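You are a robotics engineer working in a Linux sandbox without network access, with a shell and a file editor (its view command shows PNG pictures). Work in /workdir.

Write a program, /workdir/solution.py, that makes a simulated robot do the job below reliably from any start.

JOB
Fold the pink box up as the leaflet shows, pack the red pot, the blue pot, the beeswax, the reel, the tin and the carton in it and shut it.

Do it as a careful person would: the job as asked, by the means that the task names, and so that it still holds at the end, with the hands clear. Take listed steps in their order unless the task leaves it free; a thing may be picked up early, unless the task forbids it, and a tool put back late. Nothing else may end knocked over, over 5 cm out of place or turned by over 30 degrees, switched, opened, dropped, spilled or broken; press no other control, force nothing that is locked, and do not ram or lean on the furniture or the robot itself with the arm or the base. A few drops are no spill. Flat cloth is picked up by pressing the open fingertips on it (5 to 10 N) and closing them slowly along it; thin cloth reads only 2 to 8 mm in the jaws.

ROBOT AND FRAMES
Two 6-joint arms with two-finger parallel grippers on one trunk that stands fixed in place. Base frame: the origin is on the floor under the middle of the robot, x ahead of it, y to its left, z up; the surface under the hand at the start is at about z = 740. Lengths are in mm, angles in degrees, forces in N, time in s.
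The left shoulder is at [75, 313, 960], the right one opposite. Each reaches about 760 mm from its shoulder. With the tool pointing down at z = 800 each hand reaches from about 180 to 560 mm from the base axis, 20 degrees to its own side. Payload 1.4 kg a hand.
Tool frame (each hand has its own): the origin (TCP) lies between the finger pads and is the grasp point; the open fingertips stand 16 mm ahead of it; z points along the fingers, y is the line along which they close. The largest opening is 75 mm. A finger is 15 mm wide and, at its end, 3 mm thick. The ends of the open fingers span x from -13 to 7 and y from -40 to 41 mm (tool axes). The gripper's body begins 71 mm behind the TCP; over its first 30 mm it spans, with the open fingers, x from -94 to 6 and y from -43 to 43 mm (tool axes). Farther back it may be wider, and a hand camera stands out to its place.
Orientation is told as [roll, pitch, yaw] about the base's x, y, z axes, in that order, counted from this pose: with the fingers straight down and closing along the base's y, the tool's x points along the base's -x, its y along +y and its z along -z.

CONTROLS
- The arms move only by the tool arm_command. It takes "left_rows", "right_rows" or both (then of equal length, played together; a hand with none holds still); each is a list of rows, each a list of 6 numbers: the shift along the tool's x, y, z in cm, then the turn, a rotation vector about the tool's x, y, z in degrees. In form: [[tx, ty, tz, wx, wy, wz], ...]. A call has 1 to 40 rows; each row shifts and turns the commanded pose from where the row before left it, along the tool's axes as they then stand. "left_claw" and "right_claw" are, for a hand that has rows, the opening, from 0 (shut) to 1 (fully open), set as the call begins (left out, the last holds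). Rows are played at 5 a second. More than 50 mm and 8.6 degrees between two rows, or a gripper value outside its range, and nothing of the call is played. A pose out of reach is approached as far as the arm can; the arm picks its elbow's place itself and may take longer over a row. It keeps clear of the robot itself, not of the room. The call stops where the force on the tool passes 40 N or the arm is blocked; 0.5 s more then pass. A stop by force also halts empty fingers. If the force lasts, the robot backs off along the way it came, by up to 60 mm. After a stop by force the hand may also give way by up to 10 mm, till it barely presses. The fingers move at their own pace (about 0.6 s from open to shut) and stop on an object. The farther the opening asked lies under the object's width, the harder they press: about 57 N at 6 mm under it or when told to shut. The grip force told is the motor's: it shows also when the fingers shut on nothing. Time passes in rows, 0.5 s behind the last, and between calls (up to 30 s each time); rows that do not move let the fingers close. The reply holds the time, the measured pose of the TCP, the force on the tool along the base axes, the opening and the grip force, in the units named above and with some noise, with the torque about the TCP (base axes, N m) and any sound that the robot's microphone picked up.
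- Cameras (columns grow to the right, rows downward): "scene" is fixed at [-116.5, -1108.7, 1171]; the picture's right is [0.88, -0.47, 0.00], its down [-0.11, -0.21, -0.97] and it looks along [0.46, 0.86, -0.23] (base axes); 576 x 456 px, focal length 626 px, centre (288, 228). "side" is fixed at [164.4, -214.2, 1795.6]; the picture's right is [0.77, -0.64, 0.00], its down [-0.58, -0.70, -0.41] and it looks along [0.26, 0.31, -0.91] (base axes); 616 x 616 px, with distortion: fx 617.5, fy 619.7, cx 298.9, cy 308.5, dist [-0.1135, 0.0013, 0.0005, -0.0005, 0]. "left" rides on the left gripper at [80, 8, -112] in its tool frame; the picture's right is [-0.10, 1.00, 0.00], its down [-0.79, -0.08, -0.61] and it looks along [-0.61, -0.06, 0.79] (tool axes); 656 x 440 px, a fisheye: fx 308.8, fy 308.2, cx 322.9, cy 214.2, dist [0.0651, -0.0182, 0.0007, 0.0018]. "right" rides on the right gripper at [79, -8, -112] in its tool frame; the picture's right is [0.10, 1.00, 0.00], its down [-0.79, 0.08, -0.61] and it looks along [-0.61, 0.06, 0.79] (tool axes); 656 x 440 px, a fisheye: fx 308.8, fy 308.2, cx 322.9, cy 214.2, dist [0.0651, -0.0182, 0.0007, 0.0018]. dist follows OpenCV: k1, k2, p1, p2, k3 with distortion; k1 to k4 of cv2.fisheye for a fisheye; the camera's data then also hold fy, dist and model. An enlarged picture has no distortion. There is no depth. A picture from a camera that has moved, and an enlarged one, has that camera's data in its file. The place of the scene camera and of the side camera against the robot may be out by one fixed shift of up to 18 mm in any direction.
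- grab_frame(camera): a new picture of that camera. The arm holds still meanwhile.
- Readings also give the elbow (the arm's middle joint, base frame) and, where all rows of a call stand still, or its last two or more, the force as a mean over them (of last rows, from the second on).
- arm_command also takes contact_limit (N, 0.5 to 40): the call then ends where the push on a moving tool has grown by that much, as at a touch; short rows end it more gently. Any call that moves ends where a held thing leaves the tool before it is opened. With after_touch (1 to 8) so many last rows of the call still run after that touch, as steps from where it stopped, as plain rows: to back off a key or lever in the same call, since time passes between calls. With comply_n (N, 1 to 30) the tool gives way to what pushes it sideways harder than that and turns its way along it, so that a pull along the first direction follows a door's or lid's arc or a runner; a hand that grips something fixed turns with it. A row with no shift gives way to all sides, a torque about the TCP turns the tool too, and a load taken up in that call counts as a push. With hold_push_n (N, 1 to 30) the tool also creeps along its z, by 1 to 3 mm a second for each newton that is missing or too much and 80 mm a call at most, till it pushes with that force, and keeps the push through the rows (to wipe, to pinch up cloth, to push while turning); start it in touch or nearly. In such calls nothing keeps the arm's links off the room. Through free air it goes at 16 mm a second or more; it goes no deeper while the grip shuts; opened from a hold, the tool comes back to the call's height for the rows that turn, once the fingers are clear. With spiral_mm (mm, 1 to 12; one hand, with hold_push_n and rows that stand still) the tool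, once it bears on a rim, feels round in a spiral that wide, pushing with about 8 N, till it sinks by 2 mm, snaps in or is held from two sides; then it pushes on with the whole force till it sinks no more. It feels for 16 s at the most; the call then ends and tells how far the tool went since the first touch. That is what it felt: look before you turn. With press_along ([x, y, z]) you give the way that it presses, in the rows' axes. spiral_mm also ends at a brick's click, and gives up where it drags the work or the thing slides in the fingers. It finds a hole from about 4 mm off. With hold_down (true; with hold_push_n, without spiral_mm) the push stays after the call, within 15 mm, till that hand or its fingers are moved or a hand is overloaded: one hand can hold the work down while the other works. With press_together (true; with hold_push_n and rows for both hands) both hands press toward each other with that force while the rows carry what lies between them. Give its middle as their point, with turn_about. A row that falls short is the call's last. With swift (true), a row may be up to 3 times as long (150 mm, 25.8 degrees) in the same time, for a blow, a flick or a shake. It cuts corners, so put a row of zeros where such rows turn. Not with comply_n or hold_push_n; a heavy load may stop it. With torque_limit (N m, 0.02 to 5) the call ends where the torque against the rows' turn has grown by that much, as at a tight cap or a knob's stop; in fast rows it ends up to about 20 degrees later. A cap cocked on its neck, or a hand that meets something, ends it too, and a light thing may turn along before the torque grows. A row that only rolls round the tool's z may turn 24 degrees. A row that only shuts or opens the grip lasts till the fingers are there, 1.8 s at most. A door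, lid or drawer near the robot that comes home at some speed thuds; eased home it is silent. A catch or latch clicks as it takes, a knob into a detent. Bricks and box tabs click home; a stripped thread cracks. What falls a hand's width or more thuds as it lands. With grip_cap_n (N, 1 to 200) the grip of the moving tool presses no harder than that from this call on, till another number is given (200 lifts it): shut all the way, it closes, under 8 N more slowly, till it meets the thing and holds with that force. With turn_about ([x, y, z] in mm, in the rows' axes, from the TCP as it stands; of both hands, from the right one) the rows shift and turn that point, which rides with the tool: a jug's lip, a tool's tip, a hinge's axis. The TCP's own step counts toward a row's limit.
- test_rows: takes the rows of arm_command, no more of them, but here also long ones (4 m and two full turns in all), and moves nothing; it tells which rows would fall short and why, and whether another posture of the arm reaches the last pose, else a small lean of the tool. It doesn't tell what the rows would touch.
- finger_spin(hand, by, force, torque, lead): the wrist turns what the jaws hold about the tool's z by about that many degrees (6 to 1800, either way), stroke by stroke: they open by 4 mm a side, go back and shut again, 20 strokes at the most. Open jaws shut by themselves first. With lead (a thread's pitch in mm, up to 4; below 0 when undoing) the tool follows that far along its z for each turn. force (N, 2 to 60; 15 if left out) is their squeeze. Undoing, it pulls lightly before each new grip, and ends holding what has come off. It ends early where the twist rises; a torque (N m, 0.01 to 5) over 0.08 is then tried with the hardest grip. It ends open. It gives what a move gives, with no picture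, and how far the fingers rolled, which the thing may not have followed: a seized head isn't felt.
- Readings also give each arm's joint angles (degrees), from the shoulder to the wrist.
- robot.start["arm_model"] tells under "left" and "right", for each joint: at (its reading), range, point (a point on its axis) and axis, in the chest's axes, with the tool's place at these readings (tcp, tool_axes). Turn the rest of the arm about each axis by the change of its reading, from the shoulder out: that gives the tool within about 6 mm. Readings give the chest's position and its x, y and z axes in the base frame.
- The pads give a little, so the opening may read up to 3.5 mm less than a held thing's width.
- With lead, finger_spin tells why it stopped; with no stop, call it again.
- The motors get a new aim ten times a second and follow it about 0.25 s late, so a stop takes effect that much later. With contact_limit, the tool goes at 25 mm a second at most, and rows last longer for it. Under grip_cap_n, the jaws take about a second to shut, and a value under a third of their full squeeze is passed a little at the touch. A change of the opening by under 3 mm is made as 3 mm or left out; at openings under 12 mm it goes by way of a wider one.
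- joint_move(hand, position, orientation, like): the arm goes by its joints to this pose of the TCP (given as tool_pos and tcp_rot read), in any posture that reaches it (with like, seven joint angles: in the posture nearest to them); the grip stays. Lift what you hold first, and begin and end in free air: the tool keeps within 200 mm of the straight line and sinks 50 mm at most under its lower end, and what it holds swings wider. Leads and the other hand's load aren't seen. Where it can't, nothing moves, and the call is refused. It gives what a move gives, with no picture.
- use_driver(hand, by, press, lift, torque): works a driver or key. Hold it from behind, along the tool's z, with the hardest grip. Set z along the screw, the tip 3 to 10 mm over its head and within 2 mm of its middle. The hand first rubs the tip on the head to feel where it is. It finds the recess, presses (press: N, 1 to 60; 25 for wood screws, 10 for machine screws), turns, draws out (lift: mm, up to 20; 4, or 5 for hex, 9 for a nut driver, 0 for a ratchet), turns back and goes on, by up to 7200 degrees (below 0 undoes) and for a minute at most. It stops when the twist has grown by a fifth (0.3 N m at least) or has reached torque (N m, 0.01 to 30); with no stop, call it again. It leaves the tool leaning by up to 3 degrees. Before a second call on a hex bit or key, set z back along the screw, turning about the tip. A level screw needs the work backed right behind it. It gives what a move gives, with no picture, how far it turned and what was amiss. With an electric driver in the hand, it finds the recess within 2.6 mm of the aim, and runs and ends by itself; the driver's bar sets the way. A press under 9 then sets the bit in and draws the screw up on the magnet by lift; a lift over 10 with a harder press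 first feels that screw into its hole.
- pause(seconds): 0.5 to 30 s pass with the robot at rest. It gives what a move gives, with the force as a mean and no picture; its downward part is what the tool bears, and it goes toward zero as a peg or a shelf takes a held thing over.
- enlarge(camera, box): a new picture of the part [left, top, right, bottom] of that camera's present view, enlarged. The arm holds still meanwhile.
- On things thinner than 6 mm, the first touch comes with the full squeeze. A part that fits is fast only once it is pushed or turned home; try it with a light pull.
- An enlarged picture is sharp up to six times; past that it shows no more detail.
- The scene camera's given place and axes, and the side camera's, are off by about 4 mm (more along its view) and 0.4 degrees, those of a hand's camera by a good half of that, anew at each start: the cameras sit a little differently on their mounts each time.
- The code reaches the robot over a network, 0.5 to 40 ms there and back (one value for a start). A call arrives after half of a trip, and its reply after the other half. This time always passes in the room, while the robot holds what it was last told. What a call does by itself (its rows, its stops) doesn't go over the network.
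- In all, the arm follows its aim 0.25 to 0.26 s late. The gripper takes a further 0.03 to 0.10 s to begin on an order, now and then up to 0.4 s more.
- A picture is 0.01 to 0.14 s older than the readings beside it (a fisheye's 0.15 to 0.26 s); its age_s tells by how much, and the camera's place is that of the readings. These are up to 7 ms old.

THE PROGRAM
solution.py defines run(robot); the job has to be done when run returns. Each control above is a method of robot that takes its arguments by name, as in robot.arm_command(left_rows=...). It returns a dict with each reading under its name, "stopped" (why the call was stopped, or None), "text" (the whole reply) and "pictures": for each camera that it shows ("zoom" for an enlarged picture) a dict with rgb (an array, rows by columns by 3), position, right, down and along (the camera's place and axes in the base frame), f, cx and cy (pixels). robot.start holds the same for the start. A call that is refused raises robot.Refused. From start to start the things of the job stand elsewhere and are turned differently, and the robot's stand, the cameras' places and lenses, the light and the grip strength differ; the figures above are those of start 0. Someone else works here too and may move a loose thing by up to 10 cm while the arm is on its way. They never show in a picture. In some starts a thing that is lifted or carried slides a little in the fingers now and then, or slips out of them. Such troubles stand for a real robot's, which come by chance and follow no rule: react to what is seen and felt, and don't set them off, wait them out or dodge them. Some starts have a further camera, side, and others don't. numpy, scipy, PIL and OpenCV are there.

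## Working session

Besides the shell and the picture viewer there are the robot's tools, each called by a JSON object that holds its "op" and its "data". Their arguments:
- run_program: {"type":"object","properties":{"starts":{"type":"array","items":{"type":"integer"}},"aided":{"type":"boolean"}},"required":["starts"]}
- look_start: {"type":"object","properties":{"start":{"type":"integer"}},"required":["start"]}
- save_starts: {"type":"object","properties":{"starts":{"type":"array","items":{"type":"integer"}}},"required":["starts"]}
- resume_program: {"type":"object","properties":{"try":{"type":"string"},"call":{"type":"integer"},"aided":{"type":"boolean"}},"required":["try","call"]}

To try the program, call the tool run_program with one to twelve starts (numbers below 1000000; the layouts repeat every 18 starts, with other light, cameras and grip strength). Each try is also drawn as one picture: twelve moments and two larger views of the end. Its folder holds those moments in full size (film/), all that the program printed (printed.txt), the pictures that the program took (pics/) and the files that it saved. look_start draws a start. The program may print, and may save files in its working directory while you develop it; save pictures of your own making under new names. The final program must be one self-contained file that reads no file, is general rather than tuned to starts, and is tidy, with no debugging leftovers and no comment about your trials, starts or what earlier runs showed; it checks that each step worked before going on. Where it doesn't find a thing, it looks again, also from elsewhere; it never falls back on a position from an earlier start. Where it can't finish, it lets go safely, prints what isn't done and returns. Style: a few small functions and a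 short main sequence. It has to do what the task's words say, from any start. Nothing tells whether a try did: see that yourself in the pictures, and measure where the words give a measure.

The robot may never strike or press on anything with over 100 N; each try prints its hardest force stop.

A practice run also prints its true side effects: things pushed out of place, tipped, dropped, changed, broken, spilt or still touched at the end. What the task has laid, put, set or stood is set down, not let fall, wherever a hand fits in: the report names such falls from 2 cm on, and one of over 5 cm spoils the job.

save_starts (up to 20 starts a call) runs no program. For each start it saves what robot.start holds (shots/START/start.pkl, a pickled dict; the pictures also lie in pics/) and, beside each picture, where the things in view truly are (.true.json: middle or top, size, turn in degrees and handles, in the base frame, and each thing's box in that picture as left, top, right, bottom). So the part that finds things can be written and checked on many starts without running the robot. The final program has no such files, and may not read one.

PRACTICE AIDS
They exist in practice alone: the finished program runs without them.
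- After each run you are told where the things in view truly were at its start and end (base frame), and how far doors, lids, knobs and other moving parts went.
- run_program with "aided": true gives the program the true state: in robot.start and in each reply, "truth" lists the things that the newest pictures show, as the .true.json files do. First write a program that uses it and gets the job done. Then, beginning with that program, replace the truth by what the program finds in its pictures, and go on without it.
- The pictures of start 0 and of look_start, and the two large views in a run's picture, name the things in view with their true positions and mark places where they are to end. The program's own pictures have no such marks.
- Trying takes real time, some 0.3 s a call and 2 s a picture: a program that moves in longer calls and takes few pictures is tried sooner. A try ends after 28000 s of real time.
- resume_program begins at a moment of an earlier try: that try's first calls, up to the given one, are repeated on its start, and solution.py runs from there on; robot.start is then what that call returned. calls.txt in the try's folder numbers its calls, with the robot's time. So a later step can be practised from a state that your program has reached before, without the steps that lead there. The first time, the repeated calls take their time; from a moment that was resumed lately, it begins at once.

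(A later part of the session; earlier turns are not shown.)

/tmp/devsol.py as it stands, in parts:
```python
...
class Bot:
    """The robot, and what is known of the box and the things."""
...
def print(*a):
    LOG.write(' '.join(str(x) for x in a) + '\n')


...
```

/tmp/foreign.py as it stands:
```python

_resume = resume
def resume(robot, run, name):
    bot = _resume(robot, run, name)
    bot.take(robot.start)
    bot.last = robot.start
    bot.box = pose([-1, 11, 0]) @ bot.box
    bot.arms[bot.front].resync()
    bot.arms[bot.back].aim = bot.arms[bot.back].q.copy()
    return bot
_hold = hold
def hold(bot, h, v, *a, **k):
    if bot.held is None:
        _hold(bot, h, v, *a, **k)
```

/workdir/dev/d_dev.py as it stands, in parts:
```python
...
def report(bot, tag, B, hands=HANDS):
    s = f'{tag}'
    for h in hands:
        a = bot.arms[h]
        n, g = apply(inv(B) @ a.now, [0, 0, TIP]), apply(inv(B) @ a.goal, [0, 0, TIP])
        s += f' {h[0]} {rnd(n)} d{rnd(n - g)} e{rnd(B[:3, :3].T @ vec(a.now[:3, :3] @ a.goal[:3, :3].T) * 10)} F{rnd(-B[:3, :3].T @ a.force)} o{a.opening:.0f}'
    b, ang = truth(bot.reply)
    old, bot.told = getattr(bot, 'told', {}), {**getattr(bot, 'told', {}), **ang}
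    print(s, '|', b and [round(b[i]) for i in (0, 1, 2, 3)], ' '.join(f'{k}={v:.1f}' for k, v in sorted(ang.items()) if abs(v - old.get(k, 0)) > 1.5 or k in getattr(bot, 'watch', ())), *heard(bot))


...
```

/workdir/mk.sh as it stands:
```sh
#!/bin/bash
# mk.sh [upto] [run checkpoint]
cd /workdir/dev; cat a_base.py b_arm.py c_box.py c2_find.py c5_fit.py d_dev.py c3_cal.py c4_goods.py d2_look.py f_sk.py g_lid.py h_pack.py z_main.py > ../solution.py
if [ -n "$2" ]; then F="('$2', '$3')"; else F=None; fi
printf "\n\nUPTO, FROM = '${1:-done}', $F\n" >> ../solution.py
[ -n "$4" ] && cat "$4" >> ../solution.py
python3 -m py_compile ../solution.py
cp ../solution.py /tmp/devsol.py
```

{"op": "resume_program", "data": {"try": "098_start110", "call": 330, "aided": true}}

```text
start 110: the program ran to its end; ended at 635 s after 4 calls; force stops 0; side effects: kit box is still touched; kit box front is still touched; kit box inner is still touched; picture: runs/103_start110/film.png
truly, at the start (base frame, mm): pink box middle [446.0, -51.0, 741.0], turned -13.0 degrees; red pot middle [702.0, 137.0, 751.0], turned 158.0 degrees; pink box inside top [446.0, -49.0, 743.0], turned -13.0 degrees; blue pot middle [625.0, -87.0, 751.0], turned 131.0 degrees; beeswax middle [581.0, -231.0, 749.0], turned 137.0 degrees; reel middle [727.0, -65.0, 750.0], turned 64.0 degrees; tin middle [650.0, -266.0, 749.0], turned -176.0 degrees; carton middle [575.0, -318.0, 750.0], turned 4.0 degrees; pink box left back ear middle [372.0, 74.0, 741.0], turned to 0.0 degrees (shut 90.0, open 0.0); pink box left side middle [348.0, -28.0, 741.0], turned to -0.0 degrees (shut 90.0, open 0.0); pink box inner wall middle [409.0, -207.0, 741.0], turned to 0.0 degrees (shut 90.0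, open 0.0); pink box left front ear middle [323.0, -133.0, 741.0], turned to -0.0 degrees (shut 90.0, open 0.0); pink box wall top middle [416.0, -181.0, 741.0], turned to -0.0 degrees (shut 90.0, open 0.0); pink box left lid wing middle [405.0, 174.0, 741.0], turned to 0.0 degrees (shut 90.0, open 0.0); pink box front wall middle [422.0, -154.0, 741.0], turned to -0.0 degrees (shut 90.0, open 0.0); pink box back wall middle [470.0, 52.0, 741.0], turned to -0.0 degrees (shut 90.0, open 0.0)
truly, at the end (base frame, mm): pink box middle [385.0, -37.0, 741.0], turned 2.0 degrees; red pot middle [702.0, 137.0, 751.0], turned 158.0 degrees; pink box inside top [385.0, -35.0, 743.0], turned 2.0 degrees; blue pot middle [625.0, -87.0, 751.0], turned 131.0 degrees; beeswax middle [581.0, -231.0, 749.0], turned 137.0 degrees; reel middle [727.0, -65.0, 750.0], turned 64.0 degrees; tin middle [650.0, -266.0, 749.0], turned -176.0 degrees; carton middle [575.0, -318.0, 750.0], turned 4.0 degrees; pink box wall top middle [388.0, -115.0, 791.0], turned to 69.1 degrees (shut 90.0, open 0.0); pink box inner wall middle [388.0, -112.0, 768.0], turned to 110.9 degrees (shut 90.0, open 0.0); pink box front wall middle [388.0, -119.0, 766.0], turned to 90.0 degrees (shut 90.0, open 0.0); pink box left front ear middle [341.0, -117.0, 765.0], turned to 89.6 degrees (shut 90.0, open 0.0); pink box left back ear middle [332.0, 38.0, 765.0], turned to 91.5 degrees (shut 90.0, open 0.0); pink box back wall middle [381.0, 69.0, 742.0], turned to 0.3 degrees (shut 90.0, open 0.0); pink box left side middle [309.0, -40.0, 766.0], turned to 90.0 degrees (shut 90.0, open 0.0); pink box right back ear middle [432.0, 42.0, 766.0], turned to 91.4 degrees (shut 90.0, open 0.0)
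truly, parts that move: pink box left back ear turns from 90 (shut) to 0 (open) degrees: 0 at the start, 0 to 91.5 on the way, 91.5 at the end; pink box left side turns from 90 (shut) to 0 (open) degrees: -0 at the start, -0 to 90.1 on the way, 90 at the end; pink box inner wall turns from 90 (shut) to 0 (open) degrees: 0 at the start, 0 to 111.3 on the way, 110.9 at the end; pink box left front ear turns from 90 (shut) to 0 (open) degrees: -0 at the start, -0 to 89.6 on the way, 89.6 at the end; pink box wall top turns from 90 (shut) to 0 (open) degrees: -0 at the start, -0 to 87.6 on the way, 69.1 at the end; pink box left lid wing turns from 90 (shut) to 0 (open) degrees: 0 at the start, 0 to 0 on the way, 0 at the end; pink box front wall turns from 90 (shut) to 0 (open) degrees: -0 at the start, -0 to 90 on the way, 90 at the end; pink box back wall turns from 90 (shut) to 0 (open) degrees: -0 at the start, -0 to 0.3 on the way, 0.3 at the end
```

```bash
cd /workdir; cat runs/103_start110/log.txt | cut -c1-600 | head -2
```

```text
{'stopped': None, 'right_tool_pos': [386.9, -116.0, 786.5], 'right_tcp_rot': [1.5, 1.2, 4.1], 'right_wrist_force': [-1.1, 0.5, 9.1], 'right_ft_torque': [-0.04, -0.25, -0.01], 'right_opening': 8.7, 'right_grip_force': 41.1, 'right_joint angles': [26.1, 42.9, 0.0, 91.2, 46.4, 88.2, 22.0], 'right_elbow': [239.2, -211.9, 1152.9]}
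((385.0, -37.0, 741.0, 2.0, 0), {'top': 69.1, 'inner': 110.9, 'front': 90.0, 'fear-': 89.6, 'bear-': 91.5, 'back': 0.3, 'side-': 90.0, 'bear+': 91.4})
```

{"op": "resume_program", "data": {"try": "098_start110", "call": 331, "aided": true}}

```text
start 110: the program ran to its end; ended at 636 s after 4 calls; force stops 0; side effects: kit box is still touched; kit box front is still touched; kit box inner is still touched; picture: runs/104_start110/film.png
truly, at the start (base frame, mm): pink box middle [446.0, -51.0, 741.0], turned -13.0 degrees; red pot middle [702.0, 137.0, 751.0], turned 158.0 degrees; pink box inside top [446.0, -49.0, 743.0], turned -13.0 degrees; blue pot middle [625.0, -87.0, 751.0], turned 131.0 degrees; beeswax middle [581.0, -231.0, 749.0], turned 137.0 degrees; reel middle [727.0, -65.0, 750.0], turned 64.0 degrees; tin middle [650.0, -266.0, 749.0], turned -176.0 degrees; carton middle [575.0, -318.0, 750.0], turned 4.0 degrees; pink box left back ear middle [372.0, 74.0, 741.0], turned to 0.0 degrees (shut 90.0, open 0.0); pink box left side middle [348.0, -28.0, 741.0], turned to -0.0 degrees (shut 90.0, open 0.0); pink box inner wall middle [409.0, -207.0, 741.0], turned to 0.0 degrees (shut 90.0, open 0.0); pink box left front ear middle [323.0, -133.0, 741.0], turned to -0.0 degrees (shut 90.0, open 0.0); pink box wall top middle [416.0, -181.0, 741.0], turned to -0.0 degrees (shut 90.0, open 0.0); pink box left lid wing middle [405.0, 174.0, 741.0], turned to 0.0 degrees (shut 90.0, open 0.0); pink box front wall middle [422.0, -154.0, 741.0], turned to -0.0 degrees (shut 90.0, open 0.0); pink box back wall middle [470.0, 52.0, 741.0], turned to -0.0 degrees (shut 90.0, open 0.0)
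truly, at the end (base frame, mm): pink box middle [385.0, -37.0, 741.0], turned 2.0 degrees; red pot middle [702.0, 137.0, 751.0], turned 158.0 degrees; pink box inside top [385.0, -35.0, 743.0], turned 2.0 degrees; blue pot middle [625.0, -87.0, 751.0], turned 131.0 degrees; beeswax middle [581.0, -231.0, 749.0], turned 137.0 degrees; reel middle [727.0, -65.0, 750.0], turned 64.0 degrees; tin middle [650.0, -266.0, 749.0], turned -176.0 degrees; carton middle [575.0, -318.0, 750.0], turned 4.0 degrees; pink box wall top middle [388.0, -118.0, 791.0], turned to 67.9 degrees (shut 90.0, open 0.0); pink box inner wall middle [388.0, -103.0, 772.0], turned to 85.4 degrees (shut 90.0, open 0.0); pink box front wall middle [389.0, -120.0, 766.0], turned to 87.3 degrees (shut 90.0, open 0.0); pink box left back ear middle [332.0, 38.0, 765.0], turned to 91.5 degrees (shut 90.0, open 0.0); pink box left front ear middle [341.0, -118.0, 765.0], turned to 89.5 degrees (shut 90.0, open 0.0); pink box back wall middle [381.0, 69.0, 742.0], turned to 0.3 degrees (shut 90.0, open 0.0); pink box left side middle [309.0, -40.0, 766.0], turned to 90.0 degrees (shut 90.0, open 0.0); pink box right back ear middle [432.0, 42.0, 766.0], turned to 91.4 degrees (shut 90.0, open 0.0)
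truly, parts that move: pink box left back ear turns from 90 (shut) to 0 (open) degrees: 0 at the start, 0 to 91.5 on the way, 91.5 at the end; pink box left side turns from 90 (shut) to 0 (open) degrees: -0 at the start, -0 to 90 on the way, 90 at the end; pink box inner wall turns from 90 (shut) to 0 (open) degrees: 0 at the start, 0 to 110.9 on the way, 85.4 at the end; pink box left front ear turns from 90 (shut) to 0 (open) degrees: -0 at the start, -0 to 89.6 on the way, 89.5 at the end; pink box wall top turns from 90 (shut) to 0 (open) degrees: -0 at the start, -0 to 69.1 on the way, 67.9 at the end; pink box left lid wing turns from 90 (shut) to 0 (open) degrees: 0 at the start, 0 to 0 on the way, 0 at the end; pink box front wall turns from 90 (shut) to 0 (open) degrees: -0 at the start, -0 to 90 on the way, 87.3 at the end; pink box back wall turns from 90 (shut) to 0 (open) degrees: -0 at the start, -0 to 0.3 on the way, 0.3 at the end
```

{"op": "resume_program", "data": {"try": "098_start110", "call": 335, "aided": true}}

```text
start 110: the program ran to its end; ended at 646 s after 4 calls; force stops 0; side effects: kit box is still touched; kit box front is still touched; kit box inner is still touched; picture: runs/105_start110/film.png
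truly, at the start (base frame, mm): pink box middle [446.0, -51.0, 741.0], turned -13.0 degrees; red pot middle [702.0, 137.0, 751.0], turned 158.0 degrees; pink box inside top [446.0, -49.0, 743.0], turned -13.0 degrees; blue pot middle [625.0, -87.0, 751.0], turned 131.0 degrees; beeswax middle [581.0, -231.0, 749.0], turned 137.0 degrees; reel middle [727.0, -65.0, 750.0], turned 64.0 degrees; tin middle [650.0, -266.0, 749.0], turned -176.0 degrees; carton middle [575.0, -318.0, 750.0], turned 4.0 degrees; pink box left back ear middle [372.0, 74.0, 741.0], turned to 0.0 degrees (shut 90.0, open 0.0); pink box left side middle [348.0, -28.0, 741.0], turned to -0.0 degrees (shut 90.0, open 0.0); pink box inner wall middle [409.0, -207.0, 741.0], turned to 0.0 degrees (shut 90.0, open 0.0); pink box left front ear middle [323.0, -133.0, 741.0], turned to -0.0 degrees (shut 90.0, open 0.0); pink box wall top middle [416.0, -181.0, 741.0], turned to -0.0 degrees (shut 90.0, open 0.0); pink box left lid wing middle [405.0, 174.0, 741.0], turned to 0.0 degrees (shut 90.0, open 0.0); pink box front wall middle [422.0, -154.0, 741.0], turned to -0.0 degrees (shut 90.0, open 0.0); pink box back wall middle [470.0, 52.0, 741.0], turned to -0.0 degrees (shut 90.0, open 0.0)
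truly, at the end (base frame, mm): pink box middle [385.0, -37.0, 741.0], turned 2.0 degrees; red pot middle [702.0, 137.0, 751.0], turned 158.0 degrees; pink box inside top [385.0, -35.0, 743.0], turned 2.0 degrees; blue pot middle [625.0, -87.0, 751.0], turned 131.0 degrees; beeswax middle [581.0, -231.0, 749.0], turned 137.0 degrees; reel middle [727.0, -65.0, 750.0], turned 64.0 degrees; tin middle [650.0, -266.0, 749.0], turned -176.0 degrees; carton middle [575.0, -318.0, 750.0], turned 4.0 degrees; pink box wall top middle [388.0, -115.0, 791.0], turned to 68.8 degrees (shut 90.0, open 0.0); pink box inner wall middle [388.0, -112.0, 768.0], turned to 111.2 degrees (shut 90.0, open 0.0); pink box front wall middle [389.0, -119.0, 766.0], turned to 90.0 degrees (shut 90.0, open 0.0); pink box left back ear middle [332.0, 38.0, 765.0], turned to 91.5 degrees (shut 90.0, open 0.0); pink box left front ear middle [341.0, -117.0, 766.0], turned to 89.6 degrees (shut 90.0, open 0.0); pink box back wall middle [381.0, 68.0, 742.0], turned to 0.3 degrees (shut 90.0, open 0.0); pink box left side middle [309.0, -40.0, 766.0], turned to 89.9 degrees (shut 90.0, open 0.0); pink box right back ear middle [432.0, 42.0, 766.0], turned to 91.4 degrees (shut 90.0, open 0.0)
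truly, parts that move: pink box left back ear turns from 90 (shut) to 0 (open) degrees: 0 at the start, 0 to 91.5 on the way, 91.5 at the end; pink box left side turns from 90 (shut) to 0 (open) degrees: -0 at the start, -0 to 90 on the way, 89.9 at the end; pink box inner wall turns from 90 (shut) to 0 (open) degrees: 0 at the start, 0 to 111.3 on the way, 111.2 at the end; pink box left front ear turns from 90 (shut) to 0 (open) degrees: -0 at the start, -0 to 89.6 on the way, 89.6 at the end; pink box wall top turns from 90 (shut) to 0 (open) degrees: -0 at the start, -0 to 69.1 on the way, 68.8 at the end; pink box left lid wing turns from 90 (shut) to 0 (open) degrees: 0 at the start, 0 to 0 on the way, 0 at the end; pink box front wall turns from 90 (shut) to 0 (open) degrees: -0 at the start, -0 to 90 on the way, 90 at the end; pink box back wall turns from 90 (shut) to 0 (open) degrees: -0 at the start, -0 to 0.3 on the way, 0.3 at the end
```

{"op": "resume_program", "data": {"try": "098_start110", "call": 340, "aided": true}}

```text
start 110: the program ran to its end; ended at 656 s after 4 calls; force stops 0; side effects: kit box is still touched; kit box front is still touched; kit box inner is still touched; picture: runs/106_start110/film.png
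truly, at the start (base frame, mm): pink box middle [446.0, -51.0, 741.0], turned -13.0 degrees; red pot middle [702.0, 137.0, 751.0], turned 158.0 degrees; pink box inside top [446.0, -49.0, 743.0], turned -13.0 degrees; blue pot middle [625.0, -87.0, 751.0], turned 131.0 degrees; beeswax middle [581.0, -231.0, 749.0], turned 137.0 degrees; reel middle [727.0, -65.0, 750.0], turned 64.0 degrees; tin middle [650.0, -266.0, 749.0], turned -176.0 degrees; carton middle [575.0, -318.0, 750.0], turned 4.0 degrees; pink box left back ear middle [372.0, 74.0, 741.0], turned to 0.0 degrees (shut 90.0, open 0.0); pink box left side middle [348.0, -28.0, 741.0], turned to -0.0 degrees (shut 90.0, open 0.0); pink box inner wall middle [409.0, -207.0, 741.0], turned to 0.0 degrees (shut 90.0, open 0.0); pink box left front ear middle [323.0, -133.0, 741.0], turned to -0.0 degrees (shut 90.0, open 0.0); pink box wall top middle [416.0, -181.0, 741.0], turned to -0.0 degrees (shut 90.0, open 0.0); pink box left lid wing middle [405.0, 174.0, 741.0], turned to 0.0 degrees (shut 90.0, open 0.0); pink box front wall middle [422.0, -154.0, 741.0], turned to -0.0 degrees (shut 90.0, open 0.0); pink box back wall middle [470.0, 52.0, 741.0], turned to -0.0 degrees (shut 90.0, open 0.0)
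truly, at the end (base frame, mm): pink box middle [385.0, -37.0, 741.0], turned 2.0 degrees; red pot middle [702.0, 137.0, 751.0], turned 158.0 degrees; pink box inside top [385.0, -36.0, 743.0], turned 2.0 degrees; blue pot middle [625.0, -87.0, 751.0], turned 131.0 degrees; beeswax middle [581.0, -231.0, 749.0], turned 137.0 degrees; reel middle [727.0, -65.0, 750.0], turned 64.0 degrees; tin middle [650.0, -266.0, 749.0], turned -176.0 degrees; carton middle [575.0, -318.0, 750.0], turned 4.0 degrees; pink box wall top middle [388.0, -115.0, 791.0], turned to 68.3 degrees (shut 90.0, open 0.0); pink box inner wall middle [388.0, -112.0, 768.0], turned to 111.7 degrees (shut 90.0, open 0.0); pink box front wall middle [389.0, -119.0, 766.0], turned to 90.1 degrees (shut 90.0, open 0.0); pink box left back ear middle [332.0, 38.0, 765.0], turned to 91.5 degrees (shut 90.0, open 0.0); pink box left front ear middle [341.0, -117.0, 766.0], turned to 89.7 degrees (shut 90.0, open 0.0); pink box back wall middle [381.0, 68.0, 742.0], turned to 0.3 degrees (shut 90.0, open 0.0); pink box left side middle [309.0, -40.0, 766.0], turned to 89.8 degrees (shut 90.0, open 0.0); pink box right back ear middle [432.0, 42.0, 766.0], turned to 91.4 degrees (shut 90.0, open 0.0)
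truly, parts that move: pink box left back ear turns from 90 (shut) to 0 (open) degrees: 0 at the start, 0 to 91.5 on the way, 91.5 at the end; pink box left side turns from 90 (shut) to 0 (open) degrees: -0 at the start, -0 to 89.9 on the way, 89.8 at the end; pink box inner wall turns from 90 (shut) to 0 (open) degrees: 0 at the start, 0 to 111.7 on the way, 111.7 at the end; pink box left front ear turns from 90 (shut) to 0 (open) degrees: -0 at the start, -0 to 89.7 on the way, 89.7 at the end; pink box wall top turns from 90 (shut) to 0 (open) degrees: -0 at the start, -0 to 68.8 on the way, 68.3 at the end; pink box left lid wing turns from 90 (shut) to 0 (open) degrees: 0 at the start, 0 to 0 on the way, 0 at the end; pink box front wall turns from 90 (shut) to 0 (open) degrees: -0 at the start, -0 to 90.1 on the way, 90.1 at the end; pink box back wall turns from 90 (shut) to 0 (open) degrees: -0 at the start, -0 to 0.3 on the way, 0.3 at the end
```

```bash
cd /workdir; for i in 104 105 106; do cat runs/${i}_start110/log.txt | cut -c1-600 | head -2; done; sed -n 225,260p dev/b_arm.py; grep -n "def take" -B3 -A25 dev/b_arm.py
```

```text
{'stopped': None, 'right_tool_pos': [386.4, -112.5, 789.9], 'right_tcp_rot': [1.7, 1.3, 3.9], 'right_wrist_force': [-0.7, 0.4, -1.9], 'right_ft_torque': [0.08, -0.01, -0.01], 'right_opening': 19.8, 'right_grip_force': 1.9, 'right_joint angles': [26.4, 42.7, 0.0, 90.7, 47.1, 87.9, 22.5], 'right_elbow': [238.2, -210.9, 1153.9]}
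((385.0, -37.0, 741.0, 2.0, 0), {'top': 67.9, 'inner': 85.4, 'front': 87.3, 'bear-': 91.5, 'fear-': 89.5, 'back': 0.3, 'side-': 90.0, 'bear+': 91.4})
{'stopped': None, 'right_tool_pos': [387.2, -115.5, 788.8], 'right_tcp_rot': [1.3, 1.1, 3.9], 'right_wrist_force': [-1.1, 0.1, 10.0], 'right_ft_torque': [0.0, -0.2, 0.02], 'right_opening': 8.7, 'right_grip_force': 39.4, 'right_joint angles': [26.2, 42.8, 0.0, 90.9, 46.9, 88.3, 22.2], 'right_elbow': [239.2, -211.9, 1153.9]}
((385.0, -37.0, 741.0, 2.0, 0), {'top': 68.8, 'inner': 111.2, 'front': 90.0, 'bear-': 91.5, 'fear-': 89.6, 'back': 0.3, 'side-': 89.9, 'bear+': 91.4})
{'stopped': None, 'right_tool_pos': [388.0, -115.8, 790.6], 'right_tcp_rot': [1.2, 0.8, 3.9], 'right_wrist_force': [-0.8, 0.4, 10.5], 'right_ft_torque': [-0.11, -0.02, 0.0], 'right_opening': 8.4, 'right_grip_force': 40.5, 'right_joint angles': [26.2, 42.4, 0.0, 90.9, 46.9, 88.5, 22.2], 'right_elbow': [238.2, -212.9, 1154.9]}
((385.0, -37.0, 741.0, 2.0, 0), {'top': 68.3, 'inner': 111.7, 'front': 90.1, 'bear-': 91.5, 'fear-': 89.7, 'back': 0.3, 'side-': 89.8, 'bear+': 91.4})
        """In free air, make the robot's own command the one that is known here."""
        arm = self.arms[h]
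        if arm.adrift:
            T = arm.chain(arm.aim)[0]
            turn = Rot.from_matrix(T[:3, :3] @ DOWN).as_euler('xyz', degrees=True)
            try:
                self.take(self.robot.joint_move(hand=h, position=T[:3, 3].tolist(), orientation=turn.tolist()))
            except self.robot.Refused:
                return
            arm.lead, arm.push, arm.adrift = np.zeros(6), NO_PUSH, False

    def picture(self, h):
        self.take(self.robot.pause(seconds=0.5))
        self.last = self.robot.grab_frame(camera=h)
        return self.balanced(h, self.last['pictures'][h])

    def balanced(self, h, pic):
        """The picture without its camera's colour cast, which shows on the pale table and walls."""
        pale = pic['rgb'][::4, ::4].reshape(-1, 3) + 1.0
        pale = pale[(pale.mean(1) > 90) & (pale.max(1) < 250) & ~pink(pale)]
        if len(pale) > 1500:
            self.casts[h].append(np.median(pale / pale[:, 1:2], 0))
        return {**pic, 'rgb': np.uint8(np.clip(pic['rgb'] * PALE / np.median(self.casts[h] or [PALE], 0), 0, 255))}
140-        self.front = self.back = self.home = self.spots = self.room = None
141-        self.goods, self.shots = goods(), []
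142-
143:    def take(self, reply):
144-        self.reply = reply
145-        self.clicks += reply.get('heard', '').count('click')
146-        for a in self.arms.values():
147-            a.read(reply)
148-
149-    def plan(self, ways, step, turn):
150-        """Joint paths of equal length that lead the hands straight from waypoint to waypoint."""
151-        paths = {h: [(self.arms[h].aim, self.arms[h].push)] for h in ways}
152-        for i in range(max(map(len, ways.values()))):
153-            legs, n = {}, 1
154-            for h, way in ways.items():
155-                w, (q, push) = way[min(i, len(way) - 1)], paths[h][-1]
156-                B, end = w if isinstance(w, tuple) else (w, NO_PUSH)
157-                B = B if self.arms[h].joints(B, q)[1] < 3 else self.arms[h].eased(B)
158-                legs[h] = self.arms[h].true(q), B, push, np.r_[end, NO_PUSH][:6]
159-                d, a = gap(*legs[h][:2])
160-                n = max(n, int(np.ceil(max(d / step, a / turn, np.linalg.norm(end[:3] - push[:3]) / 1.5) - 0.05)))
161-            for h, (A, B, push, end) in legs.items():
162-                for t in np.arange(1, n + 1) / n:
163-                    q, err = self.arms[h].joints(blend(A, B, t), paths[h][-1][0])
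164-                    paths[h].append((q, self.arms[h].bearable(q, push + t * (end - push))))
165-                if err > 3:
166-                    raise Failed(f'the {h} hand does not reach {B[:3, 3].round()}')
167-        return {h: p[1:] for h, p in paths.items()}
168-
```

```bash
cd /workdir; cat > /tmp/probe2.py <<'EOF'

def run(robot):
    def show(tag, r):
        print(tag, r['time_s'], r['right_tool_pos'], r['right_opening'], r['right_grip_force'], r['left_grip_force'], r['stopped'])
        return r
    r = show('start', robot.start)
    print(r['text'])
    Z = [[0] * 6] * 5
    r = show('cap5', robot.arm_command(right_rows=Z, right_claw=0, grip_cap_n=5))
    print(r['text'])
    show('cap5 again', robot.arm_command(right_rows=Z, right_claw=0, grip_cap_n=5))
    show('cap7 noclaw', robot.arm_command(right_rows=Z, grip_cap_n=7))
    show('cap200', robot.arm_command(right_rows=Z, right_claw=0, grip_cap_n=200))
    show('cap5 tiny', robot.arm_command(right_rows=[[0, 0, 0.01, 0, 0, 0]] * 5, right_claw=0, grip_cap_n=5))
    show('cap200', robot.arm_command(right_rows=Z, right_claw=0, grip_cap_n=200))
    show('claw 8', robot.arm_command(right_rows=Z, right_claw=8 / 75))
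    show('cap5', robot.arm_command(right_rows=Z, right_claw=0, grip_cap_n=5))
    show('cap200', robot.arm_command(right_rows=Z, right_claw=0, grip_cap_n=200))
    show('claw 12', robot.arm_command(right_rows=Z, right_claw=12 / 75))
    show('cap5', robot.arm_command(right_rows=Z, right_claw=0, grip_cap_n=5))
    show('cap7', robot.arm_command(right_rows=Z, right_claw=0, grip_cap_n=7))
    show('cap12', robot.arm_command(right_rows=Z, right_claw=0, grip_cap_n=12))
    show('cap5', robot.arm_command(right_rows=Z, right_claw=0, grip_cap_n=5))
EOF
./mk.sh tray 099_start110 raised /tmp/probe2.py
```

```text
(no output)
```

{"op": "resume_program", "data": {"try": "098_start110", "call": 327, "aided": true}}

```text
start 110: the program ran to its end; ended at 649 s after 14 calls; force stops 0; side effects: kit box is still touched; kit box front is still touched; kit box inner is still touched; picture: runs/107_start110/film.png
truly, at the start (base frame, mm): pink box middle [446.0, -51.0, 741.0], turned -13.0 degrees; red pot middle [702.0, 137.0, 751.0], turned 158.0 degrees; pink box inside top [446.0, -49.0, 743.0], turned -13.0 degrees; blue pot middle [625.0, -87.0, 751.0], turned 131.0 degrees; beeswax middle [581.0, -231.0, 749.0], turned 137.0 degrees; reel middle [727.0, -65.0, 750.0], turned 64.0 degrees; tin middle [650.0, -266.0, 749.0], turned -176.0 degrees; carton middle [575.0, -318.0, 750.0], turned 4.0 degrees; pink box left back ear middle [372.0, 74.0, 741.0], turned to 0.0 degrees (shut 90.0, open 0.0); pink box left side middle [348.0, -28.0, 741.0], turned to -0.0 degrees (shut 90.0, open 0.0); pink box inner wall middle [409.0, -207.0, 741.0], turned to 0.0 degrees (shut 90.0, open 0.0); pink box left front ear middle [323.0, -133.0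, 741.0], turned to -0.0 degrees (shut 90.0, open 0.0); pink box wall top middle [416.0, -181.0, 741.0], turned to -0.0 degrees (shut 90.0, open 0.0); pink box left lid wing middle [405.0, 174.0, 741.0], turned to 0.0 degrees (shut 90.0, open 0.0); pink box front wall middle [422.0, -154.0, 741.0], turned to -0.0 degrees (shut 90.0, open 0.0); pink box back wall middle [470.0, 52.0, 741.0], turned to -0.0 degrees (shut 90.0, open 0.0)
truly, at the end (base frame, mm): pink box middle [385.0, -37.0, 741.0], turned 2.0 degrees; red pot middle [702.0, 137.0, 751.0], turned 158.0 degrees; pink box inside top [385.0, -36.0, 743.0], turned 2.0 degrees; blue pot middle [625.0, -87.0, 751.0], turned 131.0 degrees; beeswax middle [581.0, -231.0, 749.0], turned 137.0 degrees; reel middle [727.0, -65.0, 750.0], turned 64.0 degrees; tin middle [650.0, -266.0, 749.0], turned -176.0 degrees; carton middle [575.0, -318.0, 750.0], turned 4.0 degrees; pink box wall top middle [388.0, -115.0, 791.0], turned to 68.9 degrees (shut 90.0, open 0.0); pink box inner wall middle [388.0, -112.0, 768.0], turned to 111.1 degrees (shut 90.0, open 0.0); pink box front wall middle [388.0, -119.0, 766.0], turned to 90.0 degrees (shut 90.0, open 0.0); pink box left front ear middle [341.0, -118.0, 766.0], turned to 89.6 degrees (shut 90.0, open 0.0); pink box left back ear middle [332.0, 38.0, 765.0], turned to 91.5 degrees (shut 90.0, open 0.0); pink box back wall middle [381.0, 68.0, 742.0], turned to 0.3 degrees (shut 90.0, open 0.0); pink box left side middle [309.0, -40.0, 766.0], turned to 90.0 degrees (shut 90.0, open 0.0); pink box right back ear middle [432.0, 42.0, 766.0], turned to 91.4 degrees (shut 90.0, open 0.0)
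truly, parts that move: pink box left back ear turns from 90 (shut) to 0 (open) degrees: 0 at the start, 0 to 91.5 on the way, 91.5 at the end; pink box left side turns from 90 (shut) to 0 (open) degrees: -0 at the start, -0 to 90.1 on the way, 90 at the end; pink box inner wall turns from 90 (shut) to 0 (open) degrees: 0 at the start, 0 to 111.3 on the way, 111.1 at the end; pink box left front ear turns from 90 (shut) to 0 (open) degrees: -0 at the start, -0 to 89.6 on the way, 89.6 at the end; pink box wall top turns from 90 (shut) to 0 (open) degrees: -0 at the start, -0 to 87.6 on the way, 68.9 at the end; pink box left lid wing turns from 90 (shut) to 0 (open) degrees: 0 at the start, 0 to 0 on the way, 0 at the end; pink box front wall turns from 90 (shut) to 0 (open) degrees: -0 at the start, -0 to 90 on the way, 90 at the end; pink box back wall turns from 90 (shut) to 0 (open) degrees: -0 at the start, -0 to 0.3 on the way, 0.3 at the end
```

```bash
cd /workdir; cat runs/107_start110/log.txt | cut -c1-200 | grep -v "^left\|elbow\|joint\|chest\|torque"
```

```text
start 627.4 [386.4, -115.9, 787.6] 8.7 41.1 42.5 None
time_s: 627.4
right_tool_pos: [386.4, -115.9, 787.6]
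right_tcp_rot: [1.9, 1.1, 4.0]
right_wrist_force: [1.5, 1.5, -0.7]
right_mean force: [1.61, 0.69, -0.07]
right_opening: 8.7
right_grip_force: 41.1
cap5 628.9 [386.5, -116.0, 787.6] 8.7 41.4 42.4 None
time_s: 628.9
right_tool_pos: [386.5, -116.0, 787.6]
right_tcp_rot: [1.9, 1.1, 4.0]
right_wrist_force: [0.4, 1.2, 1.1]
right_mean force: [1.4, 1.38, -0.2]
right_opening: 8.7
right_grip_force: 41.4
cap5 again 630.4 [386.5, -116.0, 787.6] 8.7 41.0 42.3 None
cap7 noclaw 631.9 [386.5, -116.1, 787.6] 8.7 41.2 42.4 None
cap200 633.5 [386.5, -116.1, 787.6] 8.7 40.6 41.4 None
cap5 tiny 635.0 [386.5, -116.3, 787.5] 8.7 40.9 41.9 None
cap200 636.5 [387.1, -116.5, 787.5] 8.7 40.9 42.7 None
claw 8 638.0 [386.8, -116.1, 787.5] 8.7 40.9 42.2 None
cap5 639.5 [386.8, -116.2, 787.5] 8.7 41.2 42.0 None
cap200 641.0 [386.8, -116.2, 787.5] 8.7 40.8 42.3 None
claw 12 642.5 [387.0, -115.5, 787.6] 12.0 2.3 42.5 None
cap5 644.5 [386.9, -116.4, 787.6] 9.0 21.4 41.8 None
cap7 646.0 [386.9, -116.4, 787.6] 9.0 20.5 42.2 None
cap12 647.5 [386.9, -116.4, 787.6] 9.0 21.5 42.1 None
cap5 649.0 [386.9, -116.4, 787.5] 9.0 21.0 42.1 None
```

```bash
cd /workdir; sed -i "s/ o{a.opening:.0f}'/ o{a.opening:.1f} g{bot.reply[h + \"_grip_force\"]:.0f}'/" dev/d_dev.py; grep -n "o{a.opening" dev/d_dev.py
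cat > /tmp/foreign2.py <<'EOF'
_take = Bot.take
def take(self, r):
    _take(self, r)
    if 'right_grip_force' in r: print('      call', self.robot.n, r['time_s'], r['right_opening'], r['right_grip_force'], r['stopped'])
Bot.take = take
EOF
cat /tmp/foreign.py /tmp/foreign2.py > /tmp/f3.py; ./mk.sh tray 099_start110 raised /tmp/f3.py
```

```text
40:        s += f' {h[0]} {rnd(n)} d{rnd(n - g)} e{rnd(B[:3, :3].T @ vec(a.now[:3, :3] @ a.goal[:3, :3].T) * 10)} F{rnd(-B[:3, :3].T @ a.force)} o{a.opening:.1f} g{bot.reply[h + "_grip_force"]:.0f}'
```

{"op": "resume_program", "data": {"try": "098_start110", "call": 314, "aided": true}}

```text
start 110: the program ran to its end; ended at 662 s after 29 calls; force stops 0; side effects: none; picture: runs/108_start110/film.png
truly, at the start (base frame, mm): pink box middle [446.0, -51.0, 741.0], turned -13.0 degrees; red pot middle [702.0, 137.0, 751.0], turned 158.0 degrees; pink box inside top [446.0, -49.0, 743.0], turned -13.0 degrees; blue pot middle [625.0, -87.0, 751.0], turned 131.0 degrees; beeswax middle [581.0, -231.0, 749.0], turned 137.0 degrees; reel middle [727.0, -65.0, 750.0], turned 64.0 degrees; tin middle [650.0, -266.0, 749.0], turned -176.0 degrees; carton middle [575.0, -318.0, 750.0], turned 4.0 degrees; pink box left back ear middle [372.0, 74.0, 741.0], turned to 0.0 degrees (shut 90.0, open 0.0); pink box left side middle [348.0, -28.0, 741.0], turned to -0.0 degrees (shut 90.0, open 0.0); pink box inner wall middle [409.0, -207.0, 741.0], turned to 0.0 degrees (shut 90.0, open 0.0); pink box left front ear middle [323.0, -133.0, 741.0], turned to -0.0 degrees (shut 90.0, open 0.0); pink box wall top middle [416.0, -181.0, 741.0], turned to -0.0 degrees (shut 90.0, open 0.0); pink box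 left lid wing middle [405.0, 174.0, 741.0], turned to 0.0 degrees (shut 90.0, open 0.0); pink box front wall middle [422.0, -154.0, 741.0], turned to -0.0 degrees (shut 90.0, open 0.0); pink box back wall middle [470.0, 52.0, 741.0], turned to -0.0 degrees (shut 90.0, open 0.0)
truly, at the end (base frame, mm): pink box middle [385.0, -38.0, 741.0], turned 2.0 degrees; red pot middle [702.0, 137.0, 751.0], turned 158.0 degrees; pink box inside top [385.0, -36.0, 743.0], turned 2.0 degrees; blue pot middle [625.0, -87.0, 751.0], turned 131.0 degrees; beeswax middle [581.0, -231.0, 749.0], turned 137.0 degrees; reel middle [727.0, -65.0, 750.0], turned 64.0 degrees; tin middle [650.0, -266.0, 749.0], turned -176.0 degrees; carton middle [575.0, -318.0, 750.0], turned 4.0 degrees; pink box lid flap middle [372.0, 264.0, 742.0], turned to 0.2 degrees (shut 90.0, open 0.0); pink box left lid wing middle [286.0, 167.0, 742.0], turned to 0.2 degrees (shut 90.0, open 0.0); pink box lid middle [376.0, 168.0, 742.0], turned to -0.3 degrees (shut 90.0, open 0.0); purple t-shirt middle [497.0, 569.0, 765.0], its own corners (two of the hem, then the upper outer ends) [[430.0, 567.0, 742.0], [496.0, 544.0, 767.0], [474.0, 649.0, 741.0], [476.0, 491.0, 741.0]], the middle of its top edge [567.0, 641.0, 741.0], 20% lying open; pink box left front ear middle [341.0, -119.0, 766.0], turned to 89.6 degrees (shut 90.0, open 0.0); pink box wall top middle [388.0, -117.0, 789.0], turned to 90.6 degrees (shut 90.0, open 0.0); pink box front wall middle [389.0, -120.0, 766.0], turned to 89.4 degrees (shut 90.0, open 0.0); pink box right lid wing middle [466.0, 175.0, 742.0], turned to 0.4 degrees (shut 90.0, open 0.0)
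truly, parts that move: pink box left back ear turns from 90 (shut) to 0 (open) degrees: 0 at the start, 0 to 91.6 on the way, 91.5 at the end; pink box left side turns from 90 (shut) to 0 (open) degrees: -0 at the start, -0 to 90.1 on the way, 89.9 at the end; pink box inner wall turns from 90 (shut) to 0 (open) degrees: 0 at the start, 0 to 111.8 on the way, 88.6 at the end; pink box left front ear turns from 90 (shut) to 0 (open) degrees: -0 at the start, -0 to 92.8 on the way, 89.6 at the end; pink box wall top turns from 90 (shut) to 0 (open) degrees: -0 at the start, -0 to 97.3 on the way, 90.6 at the end; pink box left lid wing turns from 90 (shut) to 0 (open) degrees: 0 at the start, 0 to 0.2 on the way, 0.2 at the end; pink box front wall turns from 90 (shut) to 0 (open) degrees: -0 at the start, -0 to 90.6 on the way, 89.4 at the end; pink box back wall turns from 90 (shut) to 0 (open) degrees: -0 at the start, -0 to 0.4 on the way, 0.2 at the end
```

```bash
cd /workdir; sed -n '/roll 135/,/seated/p' runs/108_start110/log.txt | cut -c1-200 | head -70
```

```text
roll 135 w=35 r (-1,-70,21) d(-1,-2,-3) e(0,3,2) F(3,0,-4) o34.8 g1 | [385, -38, 741, 2] inner=38.2
      call 303 618.3 27.0 0.8 None
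roll 150 w=27 r (-1,-72,15) d(-1,-2,-5) e(-0,2,-2) F(3,0,-4) o27.0 g1 | [385, -38, 741, 2] inner=55.1
      call 304 619.7 21.3 1.6 None
low r (-2,-73,15) d(-2,-1,-1) e(0,8,-2) F(3,1,-3) o21.3 g2 | [385, -38, 741, 2] inner=82.0 top=80.6
      call 305 620.8 18.3 3.1 None
      call 306 622.5 8.4 41.5 None
squeeze r (-0,-79,30) d(-0,-0,-0) e(1,7,-1) F(-4,-2,-0) o8.4 g42 | [385, -38, 741, 2] front=90.1 inner=111.8 top=68.2
      call 307 624.1 8.4 41.6 None
      call 308 627.5 9.3 4.3 None
stroke r (-1,-80,1) d(-1,-2,-11) e(-1,-0,0) F(0,-0,-15) o9.3 g4 | [385, -38, 741, 2] inner=96.1 top=84.4 heard: click, click
      call 309 630.2 9.3 4.1 None
      call 310 631.3 30.3 0.2 None
open r (-3,-76,9) d(-3,-2,-5) e(-3,8,-1) F(2,1,0) o30.3 g0 | [385, -38, 741, 2] 
      call 311 632.9 30.3 0.1 None
      call 312 636.4 60.3 0.0 None
      call 313 641.3 60.3 0.1 None
seated r (-3,-77,47) d(-3,-2,-1) e(-5,6,1) F(-2,-1,-26) o60.3 g0 | [385, -38, 741, 2] inner=88.6 top=90.5
```

```bash
cd /workdir; cat > /tmp/probe2.py <<'EOF'

def run(robot):
    def show(tag, r):
        print(tag, r['time_s'], r['right_tool_pos'], r['right_opening'], r['right_grip_force'], r['stopped'])
        return r
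    r = show('start', robot.start)
    Z = [[0] * 6] * 4
    for w in (9.5, 9.2, 8.9, 8.6, 8.3, 8.0, 7.5, 7, 8.6, 8.6):
        show('  13', robot.arm_command(right_rows=Z[:2], right_claw=13 / 75))
        show(f'claw {w}', robot.arm_command(right_rows=Z, right_claw=w / 75))
    for w in (0, 10.2, 0, 11, 9, 8, 7, 6, 7, 8, 9):
        show(f'direct {w}', robot.arm_command(right_rows=Z, right_claw=w / 75))
    for cap in (3, 5, 7):
        show('  13', robot.arm_command(right_rows=Z[:2], right_claw=13 / 75, grip_cap_n=200))
        show(f'cap {cap}', robot.arm_command(right_rows=Z * 3, right_claw=0, grip_cap_n=cap))
EOF
./mk.sh tray 099_start110 raised /tmp/probe2.py
```

```text
(no output)
```

{"op": "resume_program", "data": {"try": "098_start110", "call": 327, "aided": false}}

```text
start 110: the program ran to its end; ended at 681 s after 37 calls; force stops 0; side effects: kit box is still touched; kit box front is still touched; kit box inner is still touched; picture: runs/109_start110/film.png
truly, at the start (base frame, mm): pink box middle [446.0, -51.0, 741.0], turned -13.0 degrees; red pot middle [702.0, 137.0, 751.0], turned 158.0 degrees; pink box inside top [446.0, -49.0, 743.0], turned -13.0 degrees; blue pot middle [625.0, -87.0, 751.0], turned 131.0 degrees; beeswax middle [581.0, -231.0, 749.0], turned 137.0 degrees; reel middle [727.0, -65.0, 750.0], turned 64.0 degrees; tin middle [650.0, -266.0, 749.0], turned -176.0 degrees; carton middle [575.0, -318.0, 750.0], turned 4.0 degrees; pink box left back ear middle [372.0, 74.0, 741.0], turned to 0.0 degrees (shut 90.0, open 0.0); pink box left side middle [348.0, -28.0, 741.0], turned to -0.0 degrees (shut 90.0, open 0.0); pink box inner wall middle [409.0, -207.0, 741.0], turned to 0.0 degrees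 (shut 90.0, open 0.0); pink box left front ear middle [323.0, -133.0, 741.0], turned to -0.0 degrees (shut 90.0, open 0.0); pink box wall top middle [416.0, -181.0, 741.0], turned to -0.0 degrees (shut 90.0, open 0.0); pink box left lid wing middle [405.0, 174.0, 741.0], turned to 0.0 degrees (shut 90.0, open 0.0); pink box front wall middle [422.0, -154.0, 741.0], turned to -0.0 degrees (shut 90.0, open 0.0); pink box back wall middle [470.0, 52.0, 741.0], turned to -0.0 degrees (shut 90.0, open 0.0)
truly, at the end (base frame, mm): pink box middle [385.0, -37.0, 741.0], turned 2.0 degrees; red pot middle [702.0, 137.0, 751.0], turned 158.0 degrees; pink box inside top [385.0, -36.0, 743.0], turned 2.0 degrees; blue pot middle [625.0, -87.0, 751.0], turned 131.0 degrees; beeswax middle [581.0, -231.0, 749.0], turned 137.0 degrees; reel middle [727.0, -65.0, 750.0], turned 64.0 degrees; tin middle [650.0, -266.0, 749.0], turned -176.0 degrees; carton middle [575.0, -318.0, 750.0], turned 4.0 degrees; pink box wall top middle [389.0, -116.0, 791.0], turned to 71.4 degrees (shut 90.0, open 0.0); pink box inner wall middle [388.0, -110.0, 768.0], turned to 101.9 degrees (shut 90.0, open 0.0); pink box front wall middle [389.0, -119.0, 766.0], turned to 89.3 degrees (shut 90.0, open 0.0); pink box left back ear middle [332.0, 38.0, 766.0], turned to 91.5 degrees (shut 90.0, open 0.0); pink box left front ear middle [341.0, -118.0, 766.0], turned to 89.6 degrees (shut 90.0, open 0.0); pink box back wall middle [381.0, 68.0, 742.0], turned to 0.3 degrees (shut 90.0, open 0.0); pink box left side middle [309.0, -40.0, 766.0], turned to 89.7 degrees (shut 90.0, open 0.0); pink box right back ear middle [432.0, 42.0, 766.0], turned to 91.4 degrees (shut 90.0, open 0.0)
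truly, parts that move: pink box left back ear turns from 90 (shut) to 0 (open) degrees: 0 at the start, 0 to 91.5 on the way, 91.5 at the end; pink box left side turns from 90 (shut) to 0 (open) degrees: -0 at the start, -0 to 90.1 on the way, 89.7 at the end; pink box inner wall turns from 90 (shut) to 0 (open) degrees: 0 at the start, 0 to 111.3 on the way, 101.9 at the end; pink box left front ear turns from 90 (shut) to 0 (open) degrees: -0 at the start, -0 to 90 on the way, 89.6 at the end; pink box wall top turns from 90 (shut) to 0 (open) degrees: -0 at the start, -0 to 87.6 on the way, 71.4 at the end; pink box left lid wing turns from 90 (shut) to 0 (open) degrees: 0 at the start, 0 to 0 on the way, 0 at the end; pink box front wall turns from 90 (shut) to 0 (open) degrees: -0 at the start, -0 to 90.5 on the way, 89.3 at the end; pink box back wall turns from 90 (shut) to 0 (open) degrees: -0 at the start, -0 to 0.3 on the way, 0.3 at the end
```

```bash
cd /workdir; cat runs/109_start110/log.txt | cut -c1-200
```

```text
start 627.4 [386.4, -115.9, 787.6] 8.7 41.1 None
  13 628.8 [386.7, -115.5, 787.5] 12.3 6.7 None
claw 9.5 630.3 [386.8, -115.4, 787.6] 11.1 15.7 None
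  13 631.2 [386.8, -115.4, 787.6] 11.1 15.7 None
claw 9.2 632.6 [386.8, -115.4, 787.6] 11.1 15.8 None
  13 634.0 [386.9, -115.7, 787.6] 12.6 5.7 None
claw 8.9 635.3 [386.8, -115.4, 787.7] 10.8 22.0 None
  13 636.7 [386.5, -115.9, 787.8] 12.3 4.6 None
claw 8.6 638.2 [386.6, -115.5, 788.0] 10.8 23.7 None
  13 639.6 [386.6, -116.0, 788.0] 12.0 5.3 None
claw 8.3 641.0 [386.9, -115.6, 788.1] 10.5 21.3 None
  13 642.4 [386.8, -116.2, 788.0] 11.7 3.8 None
claw 8.0 643.7 [387.1, -116.0, 788.0] 9.9 20.1 None
  13 644.6 [387.2, -115.9, 788.5] 13.2 3.2 None
claw 7.5 646.1 [386.9, -116.3, 789.0] 8.7 24.3 None
  13 647.2 [387.0, -115.2, 788.9] 13.2 3.3 None
claw 7 648.8 [387.2, -116.2, 789.1] 8.7 33.9 None
  13 649.9 [386.9, -115.6, 789.3] 13.2 2.5 None
claw 8.6 651.4 [386.7, -115.3, 789.4] 9.9 20.6 None
  13 652.3 [387.0, -115.5, 789.4] 13.5 2.8 None
claw 8.6 653.6 [387.3, -116.7, 789.5] 9.3 4.0 None
direct 0 655.1 [387.1, -116.6, 789.5] 8.4 54.9 None
direct 10.2 656.4 [387.1, -115.5, 789.8] 10.5 16.5 None
direct 0 657.8 [387.3, -116.4, 789.6] 8.7 43.4 None
direct 11 659.1 [387.4, -116.4, 789.4] 10.8 0.7 None
direct 9 660.9 [387.9, -115.8, 789.6] 10.5 13.9 None
direct 8 662.2 [388.3, -116.5, 789.5] 9.0 21.2 None
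direct 7 663.5 [388.3, -116.5, 789.5] 9.0 22.1 None
direct 6 664.8 [388.3, -116.5, 789.5] 9.0 21.4 None
direct 7 666.1 [388.3, -116.5, 789.5] 9.0 21.2 None
direct 8 667.5 [388.3, -116.5, 789.5] 9.0 21.5 None
direct 9 668.8 [388.2, -115.7, 790.0] 10.2 19.4 None
  13 670.2 [388.1, -115.9, 790.1] 11.4 4.7 None
cap 3 673.1 [388.1, -115.9, 790.1] 11.4 5.1 None
  13 674.0 [388.1, -115.9, 790.1] 11.4 4.8 None
cap 5 676.9 [388.1, -115.9, 790.0] 11.4 4.5 None
  13 677.9 [388.1, -115.9, 790.0] 11.4 4.2 None
cap 7 680.8 [388.1, -115.9, 790.0] 11.4 4.9 None
```

```bash
cd /workdir; cat > /tmp/probe2.py <<'EOF'

def run(robot):
    def show(tag, r):
        print(tag, r['time_s'], r['right_tool_pos'], r['right_opening'], r['right_grip_force'], r['stopped'])
        return r
    r = show('start', robot.start)
    Z = [[0] * 6] * 4
    for rep in range(2):
        for cap in (4, 6, 7.5, 9, 12):
            robot.arm_command(right_rows=Z[:2], right_claw=19 / 75, grip_cap_n=200)
            show(f'cap {cap}', robot.arm_command(right_rows=Z * 2, right_claw=0, grip_cap_n=cap))
        for w in (9.2, 8.9, 8.6, 8.3, 8.0):
            robot.arm_command(right_rows=Z[:2], right_claw=19 / 75, grip_cap_n=200)
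            show(f'claw {w}', robot.arm_command(right_rows=Z, right_claw=w / 75))
    for cap in (3, 5, 6, 7, 8, 9, 12):
        robot.arm_command(right_rows=Z[:2], right_claw=19 / 75, grip_cap_n=200)
        show('  shut', robot.arm_command(right_rows=Z, right_claw=0))
        show(f'  cap {cap}', robot.arm_command(right_rows=Z, right_claw=0, grip_cap_n=cap))
        show(f'  cap {cap} moving', robot.arm_command(right_rows=[[0, 0, 0.3, 0, 0, 0]] * 3 + [[0, 0, -0.3, 0, 0, 0]] * 3, right_claw=0, grip_cap_n=cap))
EOF
./mk.sh tray 099_start110 raised /tmp/probe2.py
```

```text
(no output)
```

{"op": "resume_program", "data": {"try": "098_start110", "call": 327, "aided": false}}

```text
start 110: the program ran to its end; ended at 733 s after 68 calls; force stops 0; side effects: kit box is still touched; kit box front is still touched; kit box inner is still touched; picture: runs/110_start110/film.png
truly, at the start (base frame, mm): pink box middle [446.0, -51.0, 741.0], turned -13.0 degrees; red pot middle [702.0, 137.0, 751.0], turned 158.0 degrees; pink box inside top [446.0, -49.0, 743.0], turned -13.0 degrees; blue pot middle [625.0, -87.0, 751.0], turned 131.0 degrees; beeswax middle [581.0, -231.0, 749.0], turned 137.0 degrees; reel middle [727.0, -65.0, 750.0], turned 64.0 degrees; tin middle [650.0, -266.0, 749.0], turned -176.0 degrees; carton middle [575.0, -318.0, 750.0], turned 4.0 degrees; pink box left back ear middle [372.0, 74.0, 741.0], turned to 0.0 degrees (shut 90.0, open 0.0); pink box left side middle [348.0, -28.0, 741.0], turned to -0.0 degrees (shut 90.0, open 0.0); pink box inner wall middle [409.0, -207.0, 741.0], turned to 0.0 degrees (shut 90.0, open 0.0); pink box left front ear middle [323.0, -133.0, 741.0], turned to -0.0 degrees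 (shut 90.0, open 0.0); pink box wall top middle [416.0, -181.0, 741.0], turned to -0.0 degrees (shut 90.0, open 0.0); pink box left lid wing middle [405.0, 174.0, 741.0], turned to 0.0 degrees (shut 90.0, open 0.0); pink box front wall middle [422.0, -154.0, 741.0], turned to -0.0 degrees (shut 90.0, open 0.0); pink box back wall middle [470.0, 52.0, 741.0], turned to -0.0 degrees (shut 90.0, open 0.0)
truly, at the end (base frame, mm): pink box middle [385.0, -37.0, 741.0], turned 2.0 degrees; red pot middle [702.0, 137.0, 751.0], turned 158.0 degrees; pink box inside top [385.0, -36.0, 743.0], turned 2.0 degrees; blue pot middle [625.0, -87.0, 751.0], turned 131.0 degrees; beeswax middle [581.0, -231.0, 749.0], turned 137.0 degrees; reel middle [727.0, -65.0, 750.0], turned 64.0 degrees; tin middle [650.0, -266.0, 749.0], turned -176.0 degrees; carton middle [575.0, -318.0, 750.0], turned 4.0 degrees; pink box wall top middle [389.0, -116.0, 791.0], turned to 68.5 degrees (shut 90.0, open 0.0); pink box inner wall middle [389.0, -113.0, 768.0], turned to 111.4 degrees (shut 90.0, open 0.0); pink box front wall middle [389.0, -119.0, 766.0], turned to 90.0 degrees (shut 90.0, open 0.0); pink box left back ear middle [332.0, 38.0, 766.0], turned to 91.4 degrees (shut 90.0, open 0.0); pink box left front ear middle [341.0, -118.0, 766.0], turned to 89.6 degrees (shut 90.0, open 0.0); pink box back wall middle [381.0, 68.0, 742.0], turned to 0.3 degrees (shut 90.0, open 0.0); pink box left side middle [309.0, -41.0, 766.0], turned to 89.0 degrees (shut 90.0, open 0.0); pink box right back ear middle [432.0, 42.0, 766.0], turned to 91.4 degrees (shut 90.0, open 0.0)
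truly, parts that move: pink box left back ear turns from 90 (shut) to 0 (open) degrees: 0 at the start, 0 to 91.5 on the way, 91.4 at the end; pink box left side turns from 90 (shut) to 0 (open) degrees: -0 at the start, -0 to 90.1 on the way, 89 at the end; pink box inner wall turns from 90 (shut) to 0 (open) degrees: 0 at the start, 0 to 111.6 on the way, 111.4 at the end; pink box left front ear turns from 90 (shut) to 0 (open) degrees: -0 at the start, -0 to 90.2 on the way, 89.6 at the end; pink box wall top turns from 90 (shut) to 0 (open) degrees: -0 at the start, -0 to 87.6 on the way, 68.5 at the end; pink box left lid wing turns from 90 (shut) to 0 (open) degrees: 0 at the start, 0 to 0 on the way, 0 at the end; pink box front wall turns from 90 (shut) to 0 (open) degrees: -0 at the start, -0 to 90.5 on the way, 90 at the end; pink box back wall turns from 90 (shut) to 0 (open) degrees: -0 at the start, -0 to 0.3 on the way, 0.3 at the end
```

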